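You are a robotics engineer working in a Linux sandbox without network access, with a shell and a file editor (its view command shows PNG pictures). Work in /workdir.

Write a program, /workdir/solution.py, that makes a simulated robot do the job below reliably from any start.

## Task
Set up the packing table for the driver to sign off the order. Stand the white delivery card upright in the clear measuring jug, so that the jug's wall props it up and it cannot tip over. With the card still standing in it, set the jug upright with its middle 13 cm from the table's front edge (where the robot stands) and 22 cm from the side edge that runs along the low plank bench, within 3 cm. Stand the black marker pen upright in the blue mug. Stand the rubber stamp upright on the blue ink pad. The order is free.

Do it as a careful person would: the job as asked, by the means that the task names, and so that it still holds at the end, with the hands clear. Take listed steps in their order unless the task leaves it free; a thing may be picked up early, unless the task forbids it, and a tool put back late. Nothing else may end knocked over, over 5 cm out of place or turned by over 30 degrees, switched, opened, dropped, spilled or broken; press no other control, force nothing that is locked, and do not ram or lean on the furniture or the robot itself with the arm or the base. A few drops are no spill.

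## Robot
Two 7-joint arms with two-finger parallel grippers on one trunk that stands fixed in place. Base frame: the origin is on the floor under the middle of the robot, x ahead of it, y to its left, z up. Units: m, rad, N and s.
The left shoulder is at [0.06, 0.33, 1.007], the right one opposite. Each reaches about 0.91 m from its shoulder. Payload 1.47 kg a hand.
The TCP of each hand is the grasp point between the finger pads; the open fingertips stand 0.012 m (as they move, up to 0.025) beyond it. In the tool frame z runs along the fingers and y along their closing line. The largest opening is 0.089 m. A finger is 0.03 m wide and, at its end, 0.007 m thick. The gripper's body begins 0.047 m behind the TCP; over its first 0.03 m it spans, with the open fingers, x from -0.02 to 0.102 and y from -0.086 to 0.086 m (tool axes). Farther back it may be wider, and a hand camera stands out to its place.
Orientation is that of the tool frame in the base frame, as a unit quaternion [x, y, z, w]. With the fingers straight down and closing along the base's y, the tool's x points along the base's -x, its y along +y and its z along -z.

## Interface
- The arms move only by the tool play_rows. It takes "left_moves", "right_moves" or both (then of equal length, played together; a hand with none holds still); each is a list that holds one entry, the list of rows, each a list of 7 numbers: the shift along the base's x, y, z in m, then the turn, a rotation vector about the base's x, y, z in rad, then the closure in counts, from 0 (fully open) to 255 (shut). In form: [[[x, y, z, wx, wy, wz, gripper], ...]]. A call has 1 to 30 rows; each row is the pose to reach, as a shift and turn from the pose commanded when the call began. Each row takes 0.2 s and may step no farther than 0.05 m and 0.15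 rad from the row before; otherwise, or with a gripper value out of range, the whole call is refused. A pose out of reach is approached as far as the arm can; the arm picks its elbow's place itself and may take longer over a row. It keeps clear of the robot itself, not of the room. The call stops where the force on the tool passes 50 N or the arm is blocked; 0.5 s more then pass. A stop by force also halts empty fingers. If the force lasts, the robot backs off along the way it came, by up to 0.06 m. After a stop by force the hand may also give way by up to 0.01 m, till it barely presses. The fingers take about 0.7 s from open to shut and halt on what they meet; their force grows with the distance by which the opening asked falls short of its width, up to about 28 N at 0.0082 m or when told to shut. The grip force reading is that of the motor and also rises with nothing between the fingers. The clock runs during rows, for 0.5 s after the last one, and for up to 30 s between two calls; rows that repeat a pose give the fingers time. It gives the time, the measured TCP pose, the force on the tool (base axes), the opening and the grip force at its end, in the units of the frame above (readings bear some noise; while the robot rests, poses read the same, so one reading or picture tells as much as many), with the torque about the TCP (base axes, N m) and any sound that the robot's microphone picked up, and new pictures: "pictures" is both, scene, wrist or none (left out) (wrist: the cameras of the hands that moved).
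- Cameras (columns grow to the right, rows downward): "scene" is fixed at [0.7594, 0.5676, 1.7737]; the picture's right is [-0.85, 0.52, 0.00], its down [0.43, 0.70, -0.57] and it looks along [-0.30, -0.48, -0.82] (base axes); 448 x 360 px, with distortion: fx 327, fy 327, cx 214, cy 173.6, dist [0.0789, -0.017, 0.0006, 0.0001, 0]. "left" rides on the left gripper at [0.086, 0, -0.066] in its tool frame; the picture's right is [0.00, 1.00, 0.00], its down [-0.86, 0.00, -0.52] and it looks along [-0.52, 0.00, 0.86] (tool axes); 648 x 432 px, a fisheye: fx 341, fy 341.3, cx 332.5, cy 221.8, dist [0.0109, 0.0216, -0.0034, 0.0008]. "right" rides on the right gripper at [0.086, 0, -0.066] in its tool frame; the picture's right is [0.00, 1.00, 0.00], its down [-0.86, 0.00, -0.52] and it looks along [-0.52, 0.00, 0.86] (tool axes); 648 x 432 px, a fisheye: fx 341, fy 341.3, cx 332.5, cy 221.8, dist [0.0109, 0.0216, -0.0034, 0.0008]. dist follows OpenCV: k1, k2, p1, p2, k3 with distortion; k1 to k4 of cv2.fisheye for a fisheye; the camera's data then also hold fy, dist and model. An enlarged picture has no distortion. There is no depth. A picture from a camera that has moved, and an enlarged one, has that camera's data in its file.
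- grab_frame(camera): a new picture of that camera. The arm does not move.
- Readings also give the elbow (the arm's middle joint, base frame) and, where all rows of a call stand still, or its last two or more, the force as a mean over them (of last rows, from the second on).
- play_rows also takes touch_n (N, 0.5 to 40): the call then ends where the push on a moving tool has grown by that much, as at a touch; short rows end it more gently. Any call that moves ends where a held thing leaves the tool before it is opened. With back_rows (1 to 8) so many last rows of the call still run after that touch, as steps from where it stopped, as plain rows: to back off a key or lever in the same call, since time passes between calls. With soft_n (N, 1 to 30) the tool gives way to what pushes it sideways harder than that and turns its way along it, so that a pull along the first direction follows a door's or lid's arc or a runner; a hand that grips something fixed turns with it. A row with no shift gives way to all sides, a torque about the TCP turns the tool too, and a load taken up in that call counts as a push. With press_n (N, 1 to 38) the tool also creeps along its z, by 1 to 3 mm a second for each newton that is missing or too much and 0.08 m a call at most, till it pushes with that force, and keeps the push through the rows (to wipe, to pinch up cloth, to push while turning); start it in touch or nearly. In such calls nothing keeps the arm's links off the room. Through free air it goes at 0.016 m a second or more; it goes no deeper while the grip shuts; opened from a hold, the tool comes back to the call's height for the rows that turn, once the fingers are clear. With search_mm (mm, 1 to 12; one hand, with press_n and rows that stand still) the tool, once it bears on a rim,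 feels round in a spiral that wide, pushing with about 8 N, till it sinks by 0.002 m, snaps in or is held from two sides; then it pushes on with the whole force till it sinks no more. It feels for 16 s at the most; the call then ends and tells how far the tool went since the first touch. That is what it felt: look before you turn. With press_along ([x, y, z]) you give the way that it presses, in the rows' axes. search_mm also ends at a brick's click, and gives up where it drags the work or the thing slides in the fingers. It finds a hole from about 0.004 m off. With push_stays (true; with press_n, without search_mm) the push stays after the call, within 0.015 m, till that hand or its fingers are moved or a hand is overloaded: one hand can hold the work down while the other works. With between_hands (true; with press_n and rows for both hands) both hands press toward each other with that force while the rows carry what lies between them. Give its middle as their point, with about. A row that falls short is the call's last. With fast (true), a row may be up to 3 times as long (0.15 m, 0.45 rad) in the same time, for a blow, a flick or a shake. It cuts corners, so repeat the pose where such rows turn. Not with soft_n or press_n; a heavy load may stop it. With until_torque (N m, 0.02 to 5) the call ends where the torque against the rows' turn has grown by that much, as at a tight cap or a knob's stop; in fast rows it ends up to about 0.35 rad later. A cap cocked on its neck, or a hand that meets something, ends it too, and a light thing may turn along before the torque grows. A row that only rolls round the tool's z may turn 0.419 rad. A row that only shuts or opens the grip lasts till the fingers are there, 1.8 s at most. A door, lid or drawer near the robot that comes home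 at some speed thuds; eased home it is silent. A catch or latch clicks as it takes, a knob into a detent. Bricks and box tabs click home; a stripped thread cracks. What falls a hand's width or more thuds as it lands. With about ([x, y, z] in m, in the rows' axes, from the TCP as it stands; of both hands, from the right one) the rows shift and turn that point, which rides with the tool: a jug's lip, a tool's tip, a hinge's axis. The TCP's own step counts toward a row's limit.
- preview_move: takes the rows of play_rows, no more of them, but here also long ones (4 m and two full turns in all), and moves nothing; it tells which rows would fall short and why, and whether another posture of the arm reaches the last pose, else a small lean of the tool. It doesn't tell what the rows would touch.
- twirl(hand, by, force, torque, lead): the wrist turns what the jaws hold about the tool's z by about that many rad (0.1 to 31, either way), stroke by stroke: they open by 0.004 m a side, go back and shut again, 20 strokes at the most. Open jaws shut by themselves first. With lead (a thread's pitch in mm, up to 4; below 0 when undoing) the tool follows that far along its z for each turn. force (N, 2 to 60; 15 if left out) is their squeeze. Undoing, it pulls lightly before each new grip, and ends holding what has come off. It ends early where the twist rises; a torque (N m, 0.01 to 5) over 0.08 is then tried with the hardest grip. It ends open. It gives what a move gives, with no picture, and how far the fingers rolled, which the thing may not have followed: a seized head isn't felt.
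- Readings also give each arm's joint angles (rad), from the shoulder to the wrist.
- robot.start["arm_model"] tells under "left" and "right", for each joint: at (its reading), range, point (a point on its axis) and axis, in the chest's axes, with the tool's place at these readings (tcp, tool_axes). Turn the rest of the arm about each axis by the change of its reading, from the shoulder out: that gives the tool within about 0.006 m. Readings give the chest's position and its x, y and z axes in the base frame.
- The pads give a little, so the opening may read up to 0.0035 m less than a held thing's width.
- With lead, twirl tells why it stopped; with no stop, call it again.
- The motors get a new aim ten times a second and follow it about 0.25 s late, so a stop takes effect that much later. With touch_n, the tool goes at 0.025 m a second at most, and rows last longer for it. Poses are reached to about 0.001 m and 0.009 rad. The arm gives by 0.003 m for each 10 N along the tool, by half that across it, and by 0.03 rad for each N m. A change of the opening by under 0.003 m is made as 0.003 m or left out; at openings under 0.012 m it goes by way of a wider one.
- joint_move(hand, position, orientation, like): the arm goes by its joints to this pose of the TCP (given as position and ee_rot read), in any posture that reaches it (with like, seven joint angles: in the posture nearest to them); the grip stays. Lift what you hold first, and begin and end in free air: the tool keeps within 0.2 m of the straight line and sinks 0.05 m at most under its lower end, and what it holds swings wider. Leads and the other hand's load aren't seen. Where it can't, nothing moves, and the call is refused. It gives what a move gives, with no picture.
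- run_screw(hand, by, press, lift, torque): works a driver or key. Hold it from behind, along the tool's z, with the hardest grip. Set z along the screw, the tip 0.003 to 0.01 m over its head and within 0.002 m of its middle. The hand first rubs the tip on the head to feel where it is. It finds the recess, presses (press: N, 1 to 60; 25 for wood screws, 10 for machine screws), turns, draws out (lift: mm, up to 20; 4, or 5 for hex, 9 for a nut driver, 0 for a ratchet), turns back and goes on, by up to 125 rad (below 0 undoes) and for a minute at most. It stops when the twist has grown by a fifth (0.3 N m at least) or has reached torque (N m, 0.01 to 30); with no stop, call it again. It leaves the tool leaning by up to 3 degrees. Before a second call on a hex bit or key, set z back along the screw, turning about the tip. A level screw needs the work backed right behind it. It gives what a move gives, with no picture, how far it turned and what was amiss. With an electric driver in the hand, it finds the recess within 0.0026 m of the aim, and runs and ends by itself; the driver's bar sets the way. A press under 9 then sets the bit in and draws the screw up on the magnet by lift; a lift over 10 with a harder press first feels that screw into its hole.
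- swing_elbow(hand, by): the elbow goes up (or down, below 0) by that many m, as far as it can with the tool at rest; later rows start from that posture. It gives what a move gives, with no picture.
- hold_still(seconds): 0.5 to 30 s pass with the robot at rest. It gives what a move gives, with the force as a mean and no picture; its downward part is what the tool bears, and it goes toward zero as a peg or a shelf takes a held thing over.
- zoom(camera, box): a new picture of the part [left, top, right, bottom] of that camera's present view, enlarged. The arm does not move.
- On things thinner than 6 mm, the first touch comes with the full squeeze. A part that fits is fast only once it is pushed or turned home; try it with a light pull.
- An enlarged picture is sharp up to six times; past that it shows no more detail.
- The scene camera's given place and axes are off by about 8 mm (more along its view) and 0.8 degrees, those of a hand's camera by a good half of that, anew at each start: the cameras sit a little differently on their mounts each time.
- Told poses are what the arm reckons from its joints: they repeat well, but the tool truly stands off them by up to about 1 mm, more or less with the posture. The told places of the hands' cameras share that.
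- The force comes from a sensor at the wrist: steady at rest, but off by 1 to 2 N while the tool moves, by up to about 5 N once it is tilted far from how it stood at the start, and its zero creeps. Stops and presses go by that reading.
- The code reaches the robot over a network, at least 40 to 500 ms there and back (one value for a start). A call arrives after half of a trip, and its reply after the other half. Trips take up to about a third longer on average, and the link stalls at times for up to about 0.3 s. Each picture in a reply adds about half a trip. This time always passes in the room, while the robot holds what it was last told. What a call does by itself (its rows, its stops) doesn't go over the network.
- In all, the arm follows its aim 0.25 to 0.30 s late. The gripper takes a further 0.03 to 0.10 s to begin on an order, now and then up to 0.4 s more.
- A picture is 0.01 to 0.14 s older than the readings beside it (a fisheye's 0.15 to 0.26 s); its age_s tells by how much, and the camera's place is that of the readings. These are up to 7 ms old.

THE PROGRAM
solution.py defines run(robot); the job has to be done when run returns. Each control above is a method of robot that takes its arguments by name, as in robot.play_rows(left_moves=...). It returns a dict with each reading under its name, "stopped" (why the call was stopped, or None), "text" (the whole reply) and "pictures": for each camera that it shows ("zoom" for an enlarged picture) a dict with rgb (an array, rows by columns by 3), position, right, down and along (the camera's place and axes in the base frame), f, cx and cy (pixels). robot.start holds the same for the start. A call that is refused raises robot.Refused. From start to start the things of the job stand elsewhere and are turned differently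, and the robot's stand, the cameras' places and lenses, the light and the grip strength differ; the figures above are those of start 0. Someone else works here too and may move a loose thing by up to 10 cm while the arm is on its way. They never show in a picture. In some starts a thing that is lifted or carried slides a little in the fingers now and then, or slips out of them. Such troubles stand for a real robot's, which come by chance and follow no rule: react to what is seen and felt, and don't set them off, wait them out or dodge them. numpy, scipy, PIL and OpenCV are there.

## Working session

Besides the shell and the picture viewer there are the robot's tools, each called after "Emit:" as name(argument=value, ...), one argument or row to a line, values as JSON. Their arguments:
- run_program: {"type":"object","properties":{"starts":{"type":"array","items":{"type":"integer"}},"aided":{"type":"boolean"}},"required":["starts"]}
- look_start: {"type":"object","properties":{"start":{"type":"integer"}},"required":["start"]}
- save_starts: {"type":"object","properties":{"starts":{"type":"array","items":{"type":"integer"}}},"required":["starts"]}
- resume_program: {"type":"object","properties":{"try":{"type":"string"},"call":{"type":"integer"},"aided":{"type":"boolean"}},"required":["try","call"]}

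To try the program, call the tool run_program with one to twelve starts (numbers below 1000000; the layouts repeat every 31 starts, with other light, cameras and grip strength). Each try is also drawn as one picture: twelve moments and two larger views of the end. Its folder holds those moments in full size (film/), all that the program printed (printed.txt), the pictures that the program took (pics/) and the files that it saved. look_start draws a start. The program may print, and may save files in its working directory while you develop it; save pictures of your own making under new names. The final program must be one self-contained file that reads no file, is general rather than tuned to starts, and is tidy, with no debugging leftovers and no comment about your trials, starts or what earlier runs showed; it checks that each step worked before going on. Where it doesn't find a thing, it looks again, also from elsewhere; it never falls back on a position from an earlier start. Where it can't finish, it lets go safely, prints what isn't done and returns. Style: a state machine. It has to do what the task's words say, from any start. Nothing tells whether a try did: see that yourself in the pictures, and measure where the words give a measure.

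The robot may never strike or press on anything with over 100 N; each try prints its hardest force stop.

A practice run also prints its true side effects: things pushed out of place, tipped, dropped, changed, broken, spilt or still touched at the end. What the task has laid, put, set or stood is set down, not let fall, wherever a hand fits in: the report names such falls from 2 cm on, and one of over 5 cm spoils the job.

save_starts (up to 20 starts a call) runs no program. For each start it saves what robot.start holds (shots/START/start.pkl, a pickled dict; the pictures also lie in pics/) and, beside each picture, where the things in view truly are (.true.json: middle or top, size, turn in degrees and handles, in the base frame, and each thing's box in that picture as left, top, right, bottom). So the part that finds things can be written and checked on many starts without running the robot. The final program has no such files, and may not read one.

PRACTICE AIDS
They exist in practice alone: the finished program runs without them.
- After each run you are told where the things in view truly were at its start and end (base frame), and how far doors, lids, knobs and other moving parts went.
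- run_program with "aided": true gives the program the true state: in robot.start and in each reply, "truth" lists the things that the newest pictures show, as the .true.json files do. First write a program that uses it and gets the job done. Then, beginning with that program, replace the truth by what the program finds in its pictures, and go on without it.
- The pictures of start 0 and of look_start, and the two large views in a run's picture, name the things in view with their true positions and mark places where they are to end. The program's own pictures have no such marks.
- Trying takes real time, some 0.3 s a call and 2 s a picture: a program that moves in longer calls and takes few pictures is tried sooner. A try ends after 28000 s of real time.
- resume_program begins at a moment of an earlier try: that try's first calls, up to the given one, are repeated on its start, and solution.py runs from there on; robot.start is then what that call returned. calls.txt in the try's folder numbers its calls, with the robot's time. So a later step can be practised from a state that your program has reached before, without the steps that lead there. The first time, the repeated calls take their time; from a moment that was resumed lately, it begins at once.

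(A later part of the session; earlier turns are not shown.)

```bash
cd /workdir && cat src/c_arm.py; sed -n 1,330p src/d_job.py
```

```text
# -------------------------------------------------------------------------------------------------------- arms

class Arm:
    """One arm: its kinematics, its moves and its camera."""

    def __init__(self, robot, side):
        self.robot, self.side = robot, side
        model, chest = robot.start["arm_model"][side], np.array(robot.start["chest position"])
        self.zero, self.limits = np.array(model["at"]), np.array(model["range"])
        self.points, self.axes = np.array(model["point"]) + chest, unit(model["axis"])
        self.tool = pose(model["tcp"] + chest, Rotation.from_matrix(np.transpose(model["tool_axes"])).as_matrix())
        self.shoulder = self.points[1]
        self.stretch = norm(self.points[3] - self.shoulder) + norm(self.points[5] - self.points[3])
        self.other = None            # the other arm
        self.mount = np.eye(4)       # the camera's true pose in its told frame
        self.opening = OPEN          # as commanded
        self.load = None             # the name of what the hand holds
        self.hold = None             # the load's pose in the tool frame
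        self.origin = None           # the tool pose at which the load was taken
        self.read(robot.start)

    def read(self, reply):
        self.pose = pose(reply[self.side + "_position"], Rotation.from_quat(reply[self.side + "_ee_rot"]).as_matrix())
        self.width = reply[self.side + "_gripper_width"]

    def forward(self, joints):
        """Tool poses, joint places and joint axes for rows of joint angles."""
        chain = np.tile(np.eye(4), (len(joints), 1, 1))
        places, axes = np.zeros((2, len(joints), 7, 3))
        for i in range(7):
            places[:, i] = chain[:, :3, :3] @ self.points[i] + chain[:, :3, 3]
            axes[:, i] = chain[:, :3, :3] @ self.axes[i]
            chain[:, :3, :3] = chain[:, :3, :3] @ turn(np.outer(joints[:, i] - self.zero[i], self.axes[i]))
            chain[:, :3, 3] = places[:, i] - chain[:, :3, :3] @ self.points[i]
        return chain @ self.tool, places, axes

    def solve(self, poses):
        """Elbow-up joint angles for an array of poses, and the slack (rad) that is left to the joints at each."""
        shape, goals = np.shape(poses)[:-2], np.reshape(poses, (-1, 4, 4))
        wrist = goals[:, :3, 3] - 0.25 * goals[:, :3, 2] - self.shoulder
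        joints = np.tile([0, 0.4, 0, 1.6, 0, 1.2, 0], (len(goals), 1))
        joints[:, 0] = bearing(wrist.T) * self.axes[0, 2]
        free = [0, 1, 3, 4, 5]
        for _ in range(22):
            tool, places, axes = self.forward(joints)
            miss = np.hstack([goals[:, :3, 3] - tool[:, :3, 3], 0.2 * (goals[:, :3, 2] - tool[:, :3, 2])])
            slopes = np.dstack([np.cross(axes, tool[:, None, :3, 3] - places),
                                0.2 * np.cross(axes, tool[:, None, :3, 2])])[:, free]
            step = np.linalg.solve(slopes @ slopes.swapaxes(1, 2) + 2e-4 * np.eye(5), slopes @ miss[..., None])[..., 0]
            joints[:, free] += step / np.maximum(1, np.abs(step).max(1, keepdims=True) / 0.3)
            joints[:, 5] = np.maximum(joints[:, 5], 0.05)
        tool, places, axes = self.forward(joints)
        has, wants = tool[:, :3, 0], goals[:, :3, 0]
        joints[:, 6] = np.arctan2((np.cross(has, wants) * axes[:, 6]).sum(1), (has * wants).sum(1))
        slack = np.min([(joints - self.limits[:, 0]).min(1), (self.limits[:, 1] - joints).min(1), joints[:, 5],
                        15 * (self.stretch - norm(places[:, 5] - self.shoulder, axis=1))], axis=0)
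        slack[norm(miss, axis=1) > 0.002] = -1
        return joints.reshape(*shape, 7), slack.reshape(shape)

    def slack(self, ways):
        """The least slack along each way (a series of poses); below zero where the wrist would have to flip."""
        joints, slack = self.solve(ways)
        flips = (np.abs(np.diff(joints, axis=1)) > 2.5).any((1, 2))
        return np.where(flips, -1, slack.min(1))

    def play(self, poses, **options):
        """Runs the poses as rows. Returns whether the robot stopped them early."""
        poses, closure = list(poses), 255 * (1 - self.opening / OPEN)
        while poses:
            rows = []
            while poses and len(rows) < 30 and (not rows or norm(rows[-1][3:6]) < 2.6):
                goal = poses.pop(0)
                rows.append([*(goal[:3, 3] - self.pose[:3, 3]), *turn_between(self.pose, goal), closure])
            reply = self.robot.play_rows(**{self.side + "_moves": [np.array(rows).tolist()]}, **options)
            self.read(reply)
            if self.load and self.width < 0.4 * GRIP_WIDTHS[self.load][0]:
                name, self.load = self.load, None
                raise Setback(f"the {name} slipped out of the fingers")
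            if reply["stopped"] or (poses and apart(self.pose, goal)[0] > 0.008):
                return True
        return False

    def glide(self, *poses, speed=1.0, settle=2, **options):
        """Goes through the poses, easing in and out. Returns whether the robot stopped early."""
        way = [self.pose, *poses]
        lengths = [max(shift / 0.042, angle / 0.13, 1e-6) / speed for shift, angle in map(apart, way, way[1:])]
        count = int(np.ceil(sum(lengths))) + 2
        pace = np.minimum(3, np.minimum(np.arange(count) + 1, count - np.arange(count)))
        marks = np.interp(np.cumsum(pace) / pace.sum() * sum(lengths), np.cumsum([0] + lengths), range(len(way)))
        legs = np.minimum(marks.astype(int), len(way) - 2)
        rows = [blend(way[leg], way[leg + 1], mark - leg) for leg, mark in zip(legs, marks)]
        return self.play(rows + [way[-1]] * settle, **options)

    def move(self, *poses, **options):
        """Goes through the poses and makes sure that the hand has arrived."""
        stopped = self.glide(*poses, **options)
        shift, angle = apart(self.pose, poses[-1])
        if shift > 0.006 or angle > 0.05:
            raise Setback(f"the {self.side} hand " + ("met something" if stopped else "fell short"))

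    def lower(self, depth, force=2.0):
        """Goes slowly down until the hand feels a touch. Returns whether it did."""
        return self.glide(shifted(self.pose, -UP * depth), speed=0.07, settle=0, touch_n=force)

    def grip(self, opening):
        self.opening = opening
        self.play([self.pose] * 2)

    def view(self, target=None, radius=None):
        """A picture from the hand's camera: the whole of it, or the part within a radius of a target, enlarged."""
        if target is None:
            return View(self.robot.grab_frame(camera=self.side)["pictures"][self.side], self)
        whole = self.robot.start["pictures"][self.side]
        eye = self.pose @ pose(CAMERA_PLACE, turn([0, -CAMERA_PITCH, 0]) @ turn(UP * pi / 2))
        seen = placed(inv(eye), target)
        middle, half = pixels(whole, seen), whole["f"] * np.arctan(radius / norm(seen))
        box = np.clip([middle - half, middle + half], 0, whole["rgb"].shape[1::-1])
        reply = self.robot.zoom(camera=self.side, box=box.round().astype(int).ravel().tolist())
        return View(reply["pictures"]["zoom"], self)

    def find_load(self, views):
        """Measures how the load has slid and turned between the pads. Returns whether it was seen."""
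        pads = self.pose @ pose(axes=turn([pi / 2, 0, 0]))
        x, y = lattice([-0.024, -0.024], [0.024, 0.024], 0.006).T[..., None]
        expected = self.pose @ self.hold
        guesses = pads @ planar(x, y, radians(range(-32, 33, 4))) @ inv(pads) @ expected
        planes = [pads[:3, :3]] + [np.roll(self.pose[:3, :3], -1, 1)] * (self.load == "stamp")    # a knob can roll
        found, score = fit(self.load, views, guesses, 0.004, planes, expected)
        if score > 0.3:
            self.hold = inv(self.pose) @ found
        return score > 0.3

# -------------------------------------------------------------------------------------------------------- room

# The solid parts of each thing as upright prisms: the two ends of a line in its frame, a radius and a height.
PRISMS = {
    "card": [((-0.035, 0), (0.035, 0), 0.044, 0.001)],
    "jug": [((0, 0), (0, 0), JUG_RIM, JUG_HEIGHT), ((JUG_RIM + 0.012, 0), (0.091, 0), 0.012, JUG_HEIGHT - 0.006)],
    "pen": [((-0.06, 0), (0.06, 0), 0.011, 0.011)],
    "mug": [((0, 0), (0, 0), MUG_RADIUS, MUG_HEIGHT), ((MUG_RADIUS + 0.008, 0), (0.07, 0), 0.008, MUG_HEIGHT - 0.005)],
    "stamp": [((0, 0), (0, 0), KNOB_RADIUS, KNOB_HEIGHT + KNOB_RADIUS), ((-0.02, 0), (0.02, 0), 0.019, STAMP_BLOCK[2])],
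    "pad": [((-0.025, 0), (0.025, 0), 0.04, 0.002), ((-0.025, PAD_LID), (0.025, PAD_LID), 0.04, 0.002)],
}
# Points on the things that get carried, and the least and greatest opening at which the fingers hold them.
BODIES = {
    "card": lattice([-CARD_LENGTH / 2, -CARD_WIDTH / 2, 0], [CARD_LENGTH / 2, CARD_WIDTH / 2, 0], 0.026),
    "jug": np.vstack([ring(JUG_BASE, 0), ring(JUG_RIM, JUG_HEIGHT / 2), ring(JUG_RIM, JUG_HEIGHT), [[0.1, 0, 0.04]]]),
    "pen": lattice([-PEN_LENGTH / 2, -0.007, -0.007], [PEN_LENGTH / 2, 0.007, 0.007], 0.025),
    "stamp": lattice([-0.031, -0.016, 0], [0.031, 0.016, STAMP_BLOCK[2]]),
}
GRIP_WIDTHS = {"card": (0.001, 0.005), "jug": (0.014, 0.028), "pen": (0.012, 0.024), "stamp": (0.024, 0.036)}

# How each thing is searched for: the reach of the search, the turns to try and the least agreement of a find.
SEARCHES = {
    "card": (0.012, range(0, 180, 15), 0.75),
    "jug": (0.005, [0], 0.42),
    "pen": (0.008, range(0, 360, 20), 0.57),
    "mug": (0.007, [0], 0.48),
    "stamp": (0.007, range(0, 360, 30), 0.48),
    "pad": (0.012, range(0, 360, 20), 0.62),
}
# The least agreement where a thing is looked at again from close by, past the fingers.
CLOSE_LOOKS = {"card": 0.68, "jug": 0.42, "pen": 0.3, "stamp": 0.32, "pad": 0.55}
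# Points about which a find is turned, to tell the pen's cap from its tail and the ink from the lid.
PIVOTS = {"pen": [(0, 0, 0), (np.mean(PEN_BARREL), 0, 0)], "pad": [(0, 0, 0), (0, PAD_LID / 2, 0)]}
# The ways in which each thing can rest on the table; a fallen stamp lies on a side or on an end of its block.
RESTS = {
    "card": [pose(UP * CARD_THICKNESS / 2)],
    "jug": [pose()],
    "pen": [pose(UP * PEN_RADIUS)],
    "mug": [pose()],
    "stamp": [pose(), pose([0, 0.039, 0.016], turn([pi / 2, 0, 0])), pose([-0.03, 0, 0.034], turn([0, 1.87, 0]))],
    "pad": [pose(UP * PAD_HEIGHT)],
}
# What stands in a vessel: the vessel, the height of its floor, the thing's length, the turns that put either of its
# ends down and the least agreement of a find.
STANDS = {
    "card": ("jug", JUG_FLOOR, CARD_LENGTH, [0], 0.38),
    "pen": ("mug", MUG_FLOOR, PEN_LENGTH, [0, pi], 0.4),
}


class Room:
    """Where the table and the things on it were last seen."""

    def __init__(self):
        self.table = None
        self.things = {}

    def on_table(self, x, y, angle=0.0, height=0.0):
        return shifted(self.table @ planar(x, y, angle), UP * height)

    def spot(self, place):
        """A place in the table's frame."""
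        return placed(inv(self.table), place)

    def over_pad(self, places, inset=0.0):
        if "pad" not in self.things:
            return False
        offsets = np.abs(placed(inv(self.things["pad"]), places)[..., :2])
        return (offsets < np.array([PAD_LENGTH, PAD_WIDTH]) / 2 - inset).all(-1)

    def find_table(self, views):
        """Fits the front edge and the edge along the bench. Returns whether they were seen."""
        if self.table is None:
            x, y = lattice([0.3, -0.85], [0.75, -0.35], 0.02).T[..., None]
            guesses = pose(UP * TABLE_HEIGHT) @ planar(x, y, np.linspace(-0.15, 0.15, 9))
        else:
            guesses = self.table @ planar(*lattice([-0.04, -0.04], [0.04, 0.04], 0.01).T, 0)
        table, score = fit("table", views, guesses, 0.012)
        if score > 0.5:
            self.table = table
        return score > 0.5

    def note(self, name, found, score, least):
        if score > least:
            self.things[name] = found
        return score > least

    def find(self, name, views, centre=None, radius=0.13):
        """Searches round a place, or all over the work area, for a thing at rest. Returns whether it was seen."""
        reach, turns, least = SEARCHES[name]
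        area = WORK_AREA if centre is None else self.spot(centre)[:2] + [[-radius], [radius]]
        x, y = lattice(*area, 1.6 * reach).T[..., None]
        grounds = self.table @ planar(x, y, radians(turns))
        if name == "stamp":
            grounds[..., 2, 3] += PAD_HEIGHT * self.over_pad(grounds[..., :3, 3])
        finds = [fit(name, views, grounds @ rest, reach) for rest in RESTS[name]]
        found = max(finds, key=lambda find: find[1] + 0.1 * find[0][2, 2])[0]
        spun = np.concatenate([planar(x, y, radians(range(0, 360, 6))) @ planar(-x, -y, 0) @ found
                               for x, y, _ in placed(found, PIVOTS.get(name, [(0, 0, 0)]))])
        return self.note(name, *fit(name, views, spun, 0.003), least)

    def find_near(self, name, views):
        """Refines the pose of a thing that should be where it was: on its ground, or in space if there are several
        views. Returns whether it was seen there."""
        before = self.things[name]
        guesses = [shifted(before, shift) for shift in lattice([-0.01, -0.01, 0], [0.01, 0.01, 0], 0.004)]
        planes = [np.roll(np.eye(3), axis, 1) for axis in range(3 if len(views) > 1 else 1)]
        return self.note(name, *fit(name, views, guesses, 0.004, planes, before), CLOSE_LOOKS[name])

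    def find_inside(self, name, views):
        """Searches for the card leaning in the jug or the pen in the mug. Returns whether it was seen there."""
        vessel, floor, length, ends, least = STANDS[name]
        guesses = [[leaning(self.things[vessel], offset, azimuth, lean, floor, length) @ planar(0, 0, end)
                    for offset in np.linspace(-0.024, 0.024, 7)]
                   for azimuth, lean, end in product(radians(range(0, 360, 12)), radians(range(2, 33, 5)), ends)]
        found, score = fit(name, views, guesses, 0.005)
        within = norm(found[:2, 3] - self.things[vessel][:2, 3]) < 0.04
        return self.note(name, found, score * within, least)

    def table_gap(self, points):
        """The least distance of each set of points from the table, the stock on it and the crates on the bench."""
        x, y, z = np.moveaxis(placed(inv(self.table), points), -1, 0)
        top = np.maximum(-x, z)
        stock = np.maximum(STOCK_LINE - x, z - STOCK_HEIGHT)
        crates = np.maximum(np.maximum(-x, y), z - 0.12)
        return np.minimum(top, np.minimum(stock, crates)).min(-1)

    def things_gap(self, points, skip=(), hollow=None):
        """The least distance of each set of points from the things; the hollow one counts by its wall alone."""
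        gap = np.ones(points.shape[:-2])
        for name, where in self.things.items():
            if name in skip:
                continue
            upright = where[2, 2] > 0.9
            local = placed(inv(where), points) if upright else points - where[:3, 3]
            for index, (start, end, radius, height) in enumerate(PRISMS[name] if upright else []):
                span, offset = np.subtract(end, start), local[..., :2] - start
                along = np.clip(offset @ span / (span @ span + 1e-9), 0, 1)
                beside = norm(offset - along[..., None] * span, axis=-1) - radius
                if name == hollow and index == 0:
                    beside = np.abs(beside + 0.002) - 0.002
                gap = np.minimum(gap, np.maximum(beside, local[..., 2] - height).min(-1))
            if not upright:
                body = placed(where, BODIES[name][::3]) - where[:3, 3]
                gap = np.minimum(gap, norm(local[..., None, :] - body, axis=-1).min((-1, -2)) - 0.015)
        return gap

    def hand_gap(self, poses, opening, skip=(), hollow=None):
        """The clearance of the hand along each way; only its blades may come down to the table."""
        blades, rest = (placed(np.asarray(poses), part) for part in hand_points(opening))
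        gap = self.things_gap(np.concatenate([blades, rest], -2), skip, hollow)
        return np.minimum(gap, self.table_gap(rest)).min(-1)


def best_plan(slack, gap, cost, least_gap=0.004):
    """The index of the plan with the most slack and clearance for its cost; None if no plan will do."""
    merit = np.minimum(slack, 0.5) + 25 * np.minimum(gap, 0.025) - np.asarray(cost)
    merit[(slack < 0.1) | (gap < least_gap)] = -np.inf
    return int(merit.argmax()) if np.isfinite(merit).any() else None


def leaning(vessel, foot_offset, azimuth, lean, floor, length, spin=0.0):
    """The pose of a card or pen with its -x end on a vessel's floor, leaning toward the azimuth."""
    axes = turn(UP * azimuth) @ turn([0, lean - pi / 2, 0]) @ turn([spin, 0, 0])
    return pose(vessel[:3, 3] + foot_offset * heading(azimuth) + floor * UP + axes[:, 0] * length / 2, axes)


# --------------------------------------------------------------------------------------------------------- job

class State(Enum):
    SURVEY = auto()
    CHOOSE = auto()
    SLIDE_CARD = auto()
    PICK_CARD = auto()
    STAND_CARD = auto()
    PICK_JUG = auto()
    SET_JUG = auto()
    PICK_STAMP = auto()
    SET_STAMP = auto()
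    RIGHT_STAMP = auto()
    PICK_PEN = auto()
    STAND_PEN = auto()
    CHECK = auto()
    RECOVER = auto()
    RELEASE = auto()
    INSPECT = auto()
    RETIRE = auto()
    REPORT = auto()


# The four parts of the job in the order of work: the state that begins each, and what it asks for.
TASKS = {
    "card": (State.SLIDE_CARD, "the delivery card standing in the jug"),
    "jug": (State.PICK_JUG, "the jug at its place"),
    "stamp": (State.PICK_STAMP, "the stamp standing on the ink pad"),
    "pen": (State.PICK_PEN, "the marker pen standing in the mug"),
}
# Where a setback leads from the states that do not hand over to RECOVER.
FALLBACKS = {State.SURVEY: State.RETIRE, State.RECOVER: State.RELEASE, State.RELEASE: State.CHOOSE,
             State.RETIRE: State.REPORT}
ATTEMPTS = 6
CARD_ANGLE, CARD_INSET = radians(-10), 0.021    # how the card is to lie over the front edge, in the table's frame
CARD_BITE = 0.021                               # how far the fingertips reach onto the card
PEN_BITE = 0.052                                # how far from the pen's middle they take hold of it


class Job:
    """The state machine. Each state is a method that returns the next state or raises a Setback."""

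    def __init__(self, robot):
        self.robot = robot
        self.left, self.right = Arm(robot, "left"), Arm(robot, "right")
        self.left.other, self.right.other = self.right, self.left
        self.room = Room()
        self.task, self.arm, self.goal = None, self.right, None
        self.done, self.inspected, self.attempts = set(), set(), dict.fromkeys(TASKS, 0)
        self.strokes = 0

    def run(self):
        state = State.SURVEY
        while state:
            try:
                state = getattr(self, state.name.lower())()
            except (Setback, self.robot.Refused) as trouble:
                print(f"{state.name}: {trouble}")
                state = FALLBACKS.get(state, State.RECOVER)

    # ---- getting about

    def neighbour_gap(self, arm, points):
        """The least distance of each set of points from the other hand and what it holds."""
        other = arm.other
        spine = lattice([0.02, 0, -0.3], [0.02, 0, 0.1 if other.load else 0], 0.05)
        return norm(points[..., None, :] - placed(other.pose, spine), axis=-1).min((-1, -2)) - 0.08

    def clearance(self, arm, ways, load_weight=1):
        """The least distance of the hand and its load from everything else along each way."""
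        room = self.room
        hand = placed(ways, np.vstack(hand_points(arm.opening)))
        gaps = [room.things_gap(hand), room.table_gap(hand), self.neighbour_gap(arm, hand[..., ::4, :])]
        if arm.load:
            load = placed(ways @ arm.hold, BODIES[arm.load])
            gaps += [load_weight * room.things_gap(load), load_weight * room.table_gap(load)]
        return np.min(gaps, axis=(0, 2))

    def travel(self, arm, goal):
        """Takes the hand to the goal, no higher than it takes to keep it and its load clear of everything.

        The way is straight for a load that has to stay level; otherwise it follows the joints.
        """
        level = arm.load in ("jug", "stamp") and (arm.pose @ arm.hold)[2, 2] > 0.9
        lifts = np.array(list(product([0, 0.025, 0.05, 0.08, 0.12, 0.165], [0, 0.025, 0.06, 0.12])))
        ends = np.array([[shifted(arm.pose, UP * a), shifted(goal, UP * b)] for a, b in lifts])
        if level:
            ways = np.array([line(a, b, 14) for a, b in ends])
        else:
            joints = arm.solve(ends)[0]
            ways = np.array([arm.forward(np.linspace(a, b, 14))[0] for a, b in joints])
            ways[:, 0], ways[:, -1] = ends[:, 0], ends[:, 1]
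        gap = self.clearance(arm, ways, 3 if level else 1)
        slack = np.where(lifts[:, 0] > 0, arm.slack(ways), arm.slack(ways[:, 1:]))
        index = best_plan(slack + 0.08, gap - 0.005, 1.5 * lifts.sum(1), least_gap=0.0)
        if index is None:
            raise Setback(f"no clear way for the {arm.side} hand")
        arm.move(*ways[index], goal, speed=0.6 if arm.load else 1.0)

    def park(self, arm):
        side = np.sign(arm.shoulder[1])
        goal = pose(arm.shoulder + [0.27, 0.1 * side, 0.14], aim(0.3 * side, 0.4))
        if norm(arm.pose[:3, 3] - goal[:3, 3]) > 0.02:
            self.travel(arm, goal)

    def work_with(self, arm):
        self.arm = arm
        self.park(arm.other)

    def nearest_arm(self, *names):
        return min(self.left, self.right,
                   key=lambda arm: max(norm(self.room.things[name][:3, 3] - arm.shoulder) for name in names))

    # ---- looking

    def face(self, arm, target, distance, azimuths, slants, cost=0.0):
        """Points the hand's camera at a target, toward one of the azimuths and slanted from straight down."""
        options = list(product(azimuths, slants, [distance, distance + 0.05]))
        poses = []
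        for azimuth, slant, length in options:
            axes = aim(azimuth, CAMERA_PITCH + slant - radians(8))
            poses.append([pose(target - length * aim(azimuth, slant)[:, 2] - axes @ CAMERA_PLACE, axes)])
        poses = np.array(poses)
        costs = [0.25 * abs(azimuth - azimuths[0]) + 0.6 * abs(slant - slants[0]) + 2 * length
                 for azimuth, slant, length in options]
        index = best_plan(arm.slack(poses), self.clearance(arm, poses) - 0.02, costs)
        if index is None:
            raise Setback(f"the {arm.side} camera cannot be brought into place")
        self.travel(arm, poses[index, 0])

    def look_down(self, arm, target, distance=0.28, swing=0.0, slant=0.0):
        """Brings the camera over a target, as nearly straight above it as the arm allows."""
        azimuth = bearing(target - arm.shoulder) + swing
        self.face(arm, target, distance, azimuth + radians([0, -25, 25, -50, 50]),
                  slant + radians([0, 10, 20, 30, 40]))

    def sweep(self, swing=0.0):
        """Pictures of the whole work area from both hands."""
        views = []
        for arm, places in ((self.right, (0.12, 0.37, 0.62)), (self.left, (0.68, 0.9, 1.1))):
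            self.work_with(arm)
            if arm.load:
                continue
            arm.opening = OPEN
            for y, twist in zip(places, (-0.5, 0.0, 0.5)):
                self.look_down(arm, self.room.on_table(0.13, y)[:3, 3], 0.38, twist + swing)
                views.append(arm.view())
        return views

    def glimpses(self, name, arm=None, slant=0.0):
        """Close pictures of the place where a thing was, each from another side."""
        target = placed(self.room.things[name], [0, 0, 0.06 if name in ("jug", "mug") else 0])
        arm = arm or self.nearest_arm(name)
        self.work_with(arm)
        arm.opening = OPEN
        for swing, extra, distance in ((0, 0, 0.28), (0.8, 0.2, 0.34), (-0.8, 0.2, 0.34)):
            self.look_down(arm, target, distance, swing, slant + extra)
            yield arm.view(target, 0.5 * distance)

    def seek(self, name, arm=None):
        """Looks for a thing where it was, then from other sides, then all over the work area. Returns whether it
        was seen."""
```

```bash
cd /workdir && sed -n 330,790p src/d_job.py
```

```text
        was seen."""
        room = self.room
        for swing in (0.0, 0.4, None):
            if name in room.things:
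                centre = room.things[name][:3, 3]
                if any(room.find(name, [view], centre) for view in self.glimpses(name, arm)):
                    return True
                del room.things[name]
            if swing is not None:
                room.find(name, self.sweep(swing))
        return False

    def locate(self, name, arm=None):
        if not self.seek(name, arm):
            raise Setback(f"the {name} is not to be seen")
        return self.room.things[name]

    def confirm(self, name, view, tolerance=0.012):
        """Makes sure that a thing is still where it was seen. Returns its pose in this view."""
        room = self.room
        before = room.things[name]
        seen = room.find_near(name, [view])
        now, room.things[name] = room.things[name], before
        if not seen or norm(now[:3, 3] - before[:3, 3]) > tolerance:
            raise Setback(f"the {name} is no longer where it was")
        return now

    def holds(self, task):
        """Looks whether a part of the job is as it should be."""
        room = self.room
        if task == "jug":
            return norm(room.spot(self.locate("jug")[:3, 3])[:2] - JUG_PLACE) < 0.015
        base = "pad" if task == "stamp" else STANDS[task][0]
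        centre = self.locate(base)[:3, 3]
        views = list(self.glimpses(base, slant=0.5))
        if task != "stamp":
            return room.find_inside(task, views)
        if not room.find("stamp", views, centre, 0.06):
            return False
        stamp = room.things["stamp"]
        return stamp[2, 2] > 0.9 and room.over_pad(placed(stamp, BODIES["stamp"]), -0.003).all()

    # ---- taking and letting go

    def take(self, arm, name, approach, grasp, opening, check=True):
        """Comes in on the grasp with a light touch, looks once more and closes the fingers."""
        self.work_with(arm)
        arm.opening = opening
        self.travel(arm, approach)
        arm.move(grasp, speed=0.3, touch_n=3.0)
        if check:
            self.confirm(name, arm.view())
        arm.grip(0.0)
        least, most = GRIP_WIDTHS[name]
        if not least < arm.width < most:
            arm.grip(opening)
            raise Setback(f"the fingers did not close on the {name}")
        arm.load, arm.hold, arm.origin = name, inv(grasp) @ self.room.things.pop(name), arm.pose

    def bring_in(self, arm):
        """Brings the load in from the table's edge, as far as there is room, before it is raised any higher."""
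        inset = self.room.spot((arm.pose @ arm.hold)[:3, 3])[0]
        shifts = np.linspace(0, max(0, 0.12 - inset), 6)
        ways = np.array([line(arm.pose, shifted(arm.pose, shift * self.room.table[:3, 0]), 5) for shift in shifts])
        index = best_plan(arm.slack(ways), self.clearance(arm, ways[:, 1:]), -8 * shifts, 0.01)
        if index:
            arm.move(ways[index, -1], speed=0.5)

    def let_go(self, arm, opening):
        name, arm.load = arm.load, None
        self.room.things[name] = arm.pose @ arm.hold
        arm.grip(opening)

    def withdraw(self, arm, distance=0.07):
        arm.glide(backed(arm.pose, distance), speed=0.5)

    def set_down(self, arm, goal):
        """Lowers the load onto its place by touch."""
        touched = arm.glide(shifted(goal, UP * 0.012), speed=0.3, touch_n=3.0) or arm.lower(0.03)
        if not touched or apart(arm.pose, goal)[0] > 0.02:
            raise Setback(f"the {arm.load} found no footing where it should")

    # ---- states

    def survey(self):
        """Finds the table, tunes the cameras on its top and finds the things."""
        room = self.room
        views = [View(self.robot.start["pictures"][arm.side], arm) for arm in (self.left, self.right)]
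        for arm in (self.right, self.left):
            if not room.find_table(views):
                arm.move(shifted(arm.pose, [0.08, 0.1 * np.sign(arm.shoulder[1]), 0]))
                views.append(arm.view())
        if not room.find_table(views):
            raise Setback("the table is not to be seen")
        above = self.sweep()
        calibrate(views + above, room.table)
        calibrate(views + above, room.table)
        room.find_table(above)
        for name in reversed(PRISMS):
            room.find(name, above)
        return State.CHOOSE

    def choose(self):
        """Begins the first part of the job that is neither done nor given up."""
        for self.task, (state, _) in TASKS.items():
            if self.task not in self.done and self.attempts[self.task] < ATTEMPTS:
                self.attempts[self.task] += 1
                self.strokes = 0
                return state
        self.task = None
        return State.INSPECT

    def slide_card(self):
        """One stroke with the fingertips: turns the card end-on to the front edge, or slides it part way over."""
        arm, room = self.right, self.room
        if "jug" not in room.things:
            self.locate("jug")
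        if not self.seek("card", arm):
            return State.CHECK       # it may have slipped into the jug
        card = room.things["card"]
        local = inv(room.table) @ card
        if abs(wrap(bearing(local[:3, 0]) - CARD_ANGLE)) > pi / 2:
            card = room.things["card"] = card @ planar(0, 0, pi)
            local = inv(room.table) @ card
        askew = abs(bearing(local[:3, 0]) - CARD_ANGLE) > radians(13)
        if not askew and abs(local[0, 3] - CARD_INSET) < 0.008 and self.card_grasp(card) is not None:
            return State.PICK_CARD
        self.strokes += 1
        if self.strokes > 6:
            raise Setback("the card does not follow the fingers")
        opening, start, goal = self.card_stroke(card, askew)
        arm.opening = opening
        self.travel(arm, shifted(start, UP * 0.05))
        arm.move(shifted(start, UP * 0.008), speed=0.3, touch_n=3.0)
        if not arm.lower(0.02):
            raise Setback("the fingertips did not reach the card")
        card = self.confirm("card", arm.view())
        room.table[2, 3] += arm.pose[2, 3] - start[2, 3] - 0.0005
        press = dict(press_n=9.0, press_along=[0, 0, -1])
        arm.play([arm.pose] * 5, **press)
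        motion = goal @ inv(card)
        motion[2, 3] = 0
        arm.glide(*[step @ inv(card) @ arm.pose for step in line(card, motion @ card, 5)[1:]], speed=0.2, settle=5,
                  **press)
        room.things["card"] = goal
        arm.glide(shifted(arm.pose, UP * 0.05), speed=0.4)
        return State.SLIDE_CARD

    def card_stroke(self, card, askew):
        """The opening and the tool pose for a stroke on the card, and the card's pose after it."""
        arm, room = self.right, self.room
        angle = bearing((inv(room.table) @ card)[:3, 0])
        places = room.spot(arm.shoulder)[1] + np.array([0.08, 0.05, 0.11, 0.02, 0.14, 0.17])
        out = (0.0, 0.022, CARD_INSET, angle, [0, pi, pi / 2, -pi / 2])
        turning = (OPEN, 0.0, 0.08, CARD_ANGLE, [pi / 2, -pi / 2])
        dragging = (0.0, 0.0, 0.08, angle, radians(np.arange(0, 360, 45)))
        for opening, offset, inset, final, sides in ([turning, dragging] if askew else [out, dragging]):
            ways, sweeps, goals, costs = [], [], [], []
            for (rank, y), side, tilt in product(enumerate(places), sides, [0.0, 0.35]):
                goal = room.on_table(inset, y, final, CARD_THICKNESS / 2)
                axes = aim(side, tilt)
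                corner = axes @ [-0.015 * (tilt > 0), 0, tip_length(opening)]
                touch = pose([offset, 0, CARD_THICKNESS / 2] - corner, axes)
                steps = np.array(line(card, goal, 6))
                length, twist = apart(card, goal)
                ways.append([shifted(steps[0] @ touch, UP * 0.05), *(steps @ touch)])
                sweeps.append(placed(steps[1:], BODIES["card"]))
                goals.append(goal)
                costs.append(0.03 * rank + tilt + 0.2 * abs(np.sin(side)) + 4 * max(0, 0.1 * twist - length)
                             + (length if final == angle else 0))
            gap = np.minimum(room.hand_gap(ways, opening, ["card"]),
                             room.things_gap(np.array(sweeps), ["card"]).min(1) + 0.01)
            index = best_plan(arm.slack(ways), gap, costs)
            if index is not None:
                return opening, ways[index][1], goals[index]
        raise Setback("no room to slide the card")

    def card_grasp(self, card):
        """A level grasp on the card's overhanging end from which it can also be stood in the jug."""
        arm, room = self.right, self.room
        grasps, ways, costs = [], [], []
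        for slant, offset in product(radians([20, 30, 40]), [0.0, 0.012]):
            fingers, camera = heading(-slant), heading(-slant - pi / 2)
            tips = np.array([CARD_BITE - CARD_LENGTH / 2, -offset, 0.0005])
            local = pose(tips - tip_length(0) * fingers, np.column_stack([camera, np.cross(fingers, camera), fingers]))
            for goal, cost in self.card_stands(arm, inv(local)):
                grasps.append([shifted(card @ local, -0.055 * card[:3, 0]), card @ local])
                ways.append([shifted(goal, UP * JUG_HEIGHT * 1.1), goal])
                costs.append(cost + 0.3 * abs(slant - radians(25)))
        blades = placed(np.array(grasps)[:, 1], hand_points(0.0)[0])
        gap = np.min([room.hand_gap(grasps, 0.035, ["card"]), room.table_gap(blades) + 0.01,
                      room.hand_gap(ways, 0.012, ["card"], "jug") + 0.005], axis=0)
        index = best_plan(np.minimum(arm.slack(grasps), arm.slack(ways)), gap, costs, 0.007)
        return None if index is None else grasps[index]

    def card_stands(self, arm, hold):
        """Tool poses that stand the held card in the jug, just off its middle and leaning outward, with costs."""
        jug = self.room.things["jug"]
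        outward = bearing(jug[:3, 3] - arm.shoulder)
        for swing, side in product(radians(np.arange(-75, 76, 15)), [1, -1]):
            lean = leaning(jug, 0.009, outward + swing + side * pi / 2, radians(4), JUG_FLOOR, CARD_LENGTH)
            goals = [lean @ pose(axes=turn(flip)) @ inv(hold) for flip in ([0, 0, pi], [0, pi, 0])]
            yield max(goals, key=lambda goal: goal[:3, 2] @ heading(outward + swing)), 0.2 * abs(swing)

    def pick_card(self):
        """Takes the card by its faces and lifts it in over the table."""
        arm = self.right
        approach, grasp = self.card_grasp(self.room.things["card"])
        self.take(arm, "card", approach, grasp, 0.035, check=False)
        inward = 0.03 * self.room.table[:3, 0]
        arm.move(shifted(arm.pose, UP * 0.012), shifted(arm.pose, UP * 0.07 + inward), speed=0.4)
        self.bring_in(arm)
        return State.STAND_CARD

    def insert(self, vessel, stands, height, opening):
        """Lowers the held thing into a vessel while the other hand's camera watches both, and lets go."""
        arm, room = self.arm, self.room
        name = arm.load

        def plan(before=None):
            goals, costs = zip(*stands(arm, arm.hold))
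            ways = [[shifted(goal, UP * (height + 0.02)), goal] for goal in goals]
            costs = np.add(costs, [0 if before is None else apart(before, goal)[1] for goal in goals])
            index = best_plan(arm.slack(ways), room.hand_gap(ways, opening, hollow=vessel) + 0.005, costs)
            if index is None:
                raise Setback(f"the {name} cannot be brought into the {vessel}")
            return ways[index]

        above, goal = plan()
        for _ in range(5):
            self.travel(arm, above)
            error = self.watch(arm, vessel)
            above, goal = plan(goal)
            if error > 0.015:
                continue
            self.travel(arm, above)
            blocked = arm.glide(shifted(goal, UP * (height - 0.03)), speed=0.3, touch_n=2.0)
            if not blocked and self.watch(arm, vessel, move=False) < 0.01:
                break
            arm.move(above, speed=0.4)
        else:
            raise Setback(f"the {name} does not line up with the {vessel}")
        self.set_down(arm, goal)
        self.let_go(arm, opening)
        arm.glide(backed(arm.pose, 0.035), shifted(backed(arm.pose, 0.045), UP * 0.05), speed=0.3)
        return State.CHECK

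    def watch(self, arm, vessel, move=True):
        """Measures with the other hand's camera how the load sits in the fingers and where the vessel stands.
        Returns how far the load is off sideways from where it was taken to be over the vessel."""
        room, watcher = self.room, arm.other
        load, base = (arm.pose @ arm.hold)[:3, 3], room.things[vessel][:3, 3]
        target = (load + base + 0.06 * UP) / 2
        across = bearing(arm.pose[:3, 1] * np.sign(arm.pose[:3, 1] @ (target - watcher.shoulder)))
        watcher.opening = OPEN
        for swing, slant, distance in ((0, 50, 0.3), (25, 40, 0.36), (-25, 40, 0.36)):
            if move or swing:
                self.face(watcher, target, distance, across + radians(swing + np.array([0, -20, 20, -40, 40])),
                          radians([slant, slant - 10, slant + 10]))
            views = [watcher.view(target, 0.57 * distance)]
            if arm.find_load(views) and room.find(vessel, views, base):
                return norm((arm.pose @ arm.hold - room.things[vessel])[:2, 3] - (load - base)[:2])
        raise Setback(f"the {arm.load} or the {vessel} is not to be seen")

    def stand_card(self):
        return self.insert("jug", self.card_stands, JUG_HEIGHT, 0.012)

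    def pick_jug(self):
        """Takes the jug by its handle."""
        arm, room = self.right, self.room
        jug = self.locate("jug", arm)
        ways, costs = [], []
        for tilt, roll, (goal, cost) in product(radians([0, 15, 30, 45, 60]), [0, pi], list(self.jug_places(jug))):
            local = pose(JUG_HANDLE, aim(pi, tilt, roll))
            ways.append([backed(jug @ local, 0.06), *(np.array(line(jug, goal, 4)) @ local),
                         backed(goal @ local, 0.06)])
            costs.append(cost + 0.3 * abs(tilt - radians(35)) + 0.1 * roll)
        index = best_plan(arm.slack(ways), room.hand_gap(ways, 0.055, ["jug", "card"]), costs)
        if index is None:
            raise Setback("the jug's handle is out of reach")
        self.take(arm, "jug", *ways[index][:2], 0.055)
        room.things.pop("card", None)
        self.goal = ways[index][-2] @ arm.hold
        return State.SET_JUG

    def jug_places(self, jug):
        """Poses of the jug at its place with its handle turned in steps, with costs."""
        angle = bearing((inv(self.room.table) @ jug)[:3, 0])
        for twist in radians(np.arange(-90, 91, 15)):
            yield self.room.on_table(*JUG_PLACE, angle + twist) @ pose([-0.005, 0, 0]), 0.15 * abs(twist)

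    def put(self, opening, base=None):
        """Carries the load to its goal, allows for how it has slid in the fingers and sets it down."""
        arm = self.arm
        arm.move(shifted(arm.pose, UP * 0.012), speed=0.2)
        self.travel(arm, shifted(self.goal, UP * 0.014) @ inv(arm.hold))
        view = arm.view()
        if base:
            self.confirm(base, view, 0.008)
        arm.find_load([view])
        self.set_down(arm, self.goal @ inv(arm.hold))
        self.let_go(arm, opening)
        self.withdraw(arm)

    def set_jug(self):
        self.put(0.055)
        return State.CHECK

    def pick_stamp(self):
        """Takes the standing stamp by its knob."""
        room = self.room
        pad = self.locate("pad")
        stamp = self.locate("stamp")
        if stamp[2, 2] < 0.9:
            return State.RIGHT_STAMP
        arm = self.nearest_arm("stamp", "pad")
        ways, costs = [], []
        for side, tilt, twist in product(radians(range(0, 360, 30)), radians([0, 20, 40]), [0, pi]):
            local = backed(pose(KNOB_HEIGHT * UP, aim(side, tilt)), 0.004)
            goal = pad @ planar(0, 0, twist)
            ways.append([backed(stamp @ local, 0.06), *(np.array(line(stamp, goal, 4)) @ local),
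                         backed(goal @ local, 0.06)])
            costs.append(0.3 * tilt + 0.1 * apart(stamp, goal)[1] + 0.25 * abs(np.sin(side)))
        ways = np.array(ways)
        index = best_plan(arm.slack(ways), room.hand_gap(ways[:, [0, 1, -2, -1]], 0.055, ["stamp"]), costs)
        if index is None:
            raise Setback("the stamp's knob is out of reach")
        self.take(arm, "stamp", *ways[index][:2], 0.055)
        self.goal = ways[index][-2] @ arm.hold
        return State.SET_STAMP

    def set_stamp(self):
        self.put(0.055, "pad")
        return State.CHECK

    def right_stamp(self):
        """Takes the fallen stamp by its knob, with the fingers slanted along it, and stands it on a free place."""
        room = self.room
        views = list(self.glimpses("stamp"))
        if not (room.find("stamp", views, room.things["stamp"][:3, 3], 0.06) and room.find_near("stamp", views)):
            raise Setback("the fallen stamp cannot be made out")
        stamp, arm = room.things["stamp"], self.nearest_arm("stamp")
        knob = placed(stamp, KNOB_HEIGHT * UP)
        blades = np.vstack([hand_points(opening)[0] for opening in (0.055, 2 * KNOB_RADIUS)])
        places = lattice([0.06, -0.15], [0.18, 0.15], 0.06) + [0, room.spot(arm.shoulder)[1]]
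        plans = []
        for tilt, roll in product(radians([0, 15, 30, 45]), [0, pi]):
            grasp = backed(pose(knob, aim(bearing(stamp[:3, 2]) + pi, tilt, roll)), 0.004)
            grasp = shifted(grasp, UP * max(0, knob[2] - KNOB_RADIUS + 0.002 - placed(grasp, blades)[:, 2].min()))
            local, pick = inv(stamp) @ grasp, [backed(grasp, 0.06), grasp]
            goals = np.array([room.on_table(x, y, radians(angle) - bearing(local[:3, 2]))
                              for (x, y), angle in product(places, range(-60, 61, 20))])
            ways = [[goal @ local, backed(goal @ local, 0.06)] for goal in goals]
            slack = np.minimum(arm.slack([pick]), arm.slack(ways))
            gap = np.minimum(room.hand_gap([pick], 0.055, ["stamp"]), room.hand_gap(ways, 0.055, ["stamp"]))
            gap = np.minimum(gap, room.things_gap(placed(goals, ring(0.04, 0)), ["stamp"]))
            costs = norm(goals[:, :3, 3] - knob, axis=1) - 0.3 * tilt
            plans += [(*plan, pick) for plan in zip(slack, gap, costs, goals)]
        index = best_plan(*np.array([plan[:3] for plan in plans]).T)
        if index is None:
            raise Setback("the fallen stamp is out of reach")
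        self.goal, pick = plans[index][3:]
        self.take(arm, "stamp", *pick, 0.055)
        self.put(0.055)
        return State.PICK_STAMP

    def pen_stands(self, arm, hold):
        """Tool poses that stand the held pen in the mug, just off its middle and leaning outward, with costs."""
        mug = self.room.things["mug"]
        outward = bearing(mug[:3, 3] - arm.shoulder)
        cap_down = placed(inv(hold), [0, 0, 0])[0] < 0
        for swing in radians(np.arange(-100, 101, 20)):
            lean = leaning(mug, 0.004, outward + swing, radians(6), MUG_FLOOR, PEN_LENGTH)
            goals = [lean @ pose(axes=turn([spin, 0, 0]) @ turn(UP * pi * cap_down)) @ inv(hold) for spin in (0, pi)]
            yield max(goals, key=lambda goal: goal[:3, 2] @ heading(outward + swing)), 0.3 * abs(swing)

    def pick_pen(self):
        """Takes the pen near one end with the fingers slanted along it, so that they slant the other way at the mug."""
        room = self.room
        self.locate("mug")
        if not self.seek("pen"):
            return State.CHECK       # it may have slipped into the mug
        pen = room.things["pen"]
        plans = []
        for arm, end, tilt in product([self.left, self.right], [0, pi], radians([25, 15, 5])):
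            axes = aim(end + pi, tilt, pi)
            corner = heading(end) * PEN_BITE + UP * (0.0015 - PEN_RADIUS)
            local = pose(corner - axes @ [0.015, 0, tip_length(2 * PEN_RADIUS)], axes)
            goals, costs = zip(*self.pen_stands(arm, inv(local)))
            ways = [[shifted(goal, UP * (MUG_HEIGHT + 0.02)), goal] for goal in goals]
            grasp = [[shifted(pen @ local, UP * 0.05), pen @ local]]
            slack = np.minimum(arm.slack(grasp), arm.slack(ways))
            gap = np.minimum(room.hand_gap(grasp, 0.045, ["pen"]), room.hand_gap(ways, 0.04, ["pen"], "mug"))
            extra = 0.05 * end + 0.5 * (radians(25) - tilt) + 0.3 * (arm is not self.nearest_arm("mug"))
            plans += [(a, b, c + extra, arm, grasp[0]) for a, b, c in zip(slack, gap, costs)]
        index = best_plan(*np.array([plan[:3] for plan in plans]).T)
        if index is None:
            raise Setback("the pen is out of reach")
        arm, grasp = plans[index][3:]
        self.take(arm, "pen", *grasp, 0.045)
        arm.move(shifted(arm.pose, UP * 0.025), speed=0.3)
        self.bring_in(arm)
        return State.STAND_PEN

    def stand_pen(self):
        return self.insert("mug", self.pen_stands, MUG_HEIGHT, 0.04)

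    def check(self):
        if not self.holds(self.task):
            raise Setback(f"not seen: {TASKS[self.task][1]}")
        self.done.add(self.task)
        return State.CHOOSE

    def recover(self):
        """After a setback, takes whatever the working hand still holds back to where it came from."""
        if self.arm.load:
            self.travel(self.arm, shifted(self.arm.origin, UP * 0.03))
        return State.RELEASE

    def release(self):
        """Sets a load down right under the hand, by touch, opens the fingers and draws them back."""
        arm = self.arm
        if arm.load:
            arm.lower(arm.pose[2, 3] - self.room.table[2, 3] + 0.005)
            self.let_go(arm, arm.width + 0.03)
        arm.grip(max(arm.opening, 0.035))
        self.withdraw(arm)
        return State.CHOOSE

    def inspect(self):
        """Looks at each finished part once more, and takes up again what has not lasted."""
        for task in [task for task in TASKS if task in self.done - self.inspected]:
            self.done.remove(task)
            if not self.holds(task):
                raise Setback(f"no longer seen: {TASKS[task][1]}")
            self.done.add(task)
            self.inspected.add(task)
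        return State.RETIRE

    def retire(self):
        self.park(self.arm)
        self.park(self.arm.other)
        return State.REPORT

    def report(self):
        for name, (_, wanted) in TASKS.items():
            if name not in self.done:
                print("Not done:", wanted)


def run(robot):
    Job(robot).run()
```

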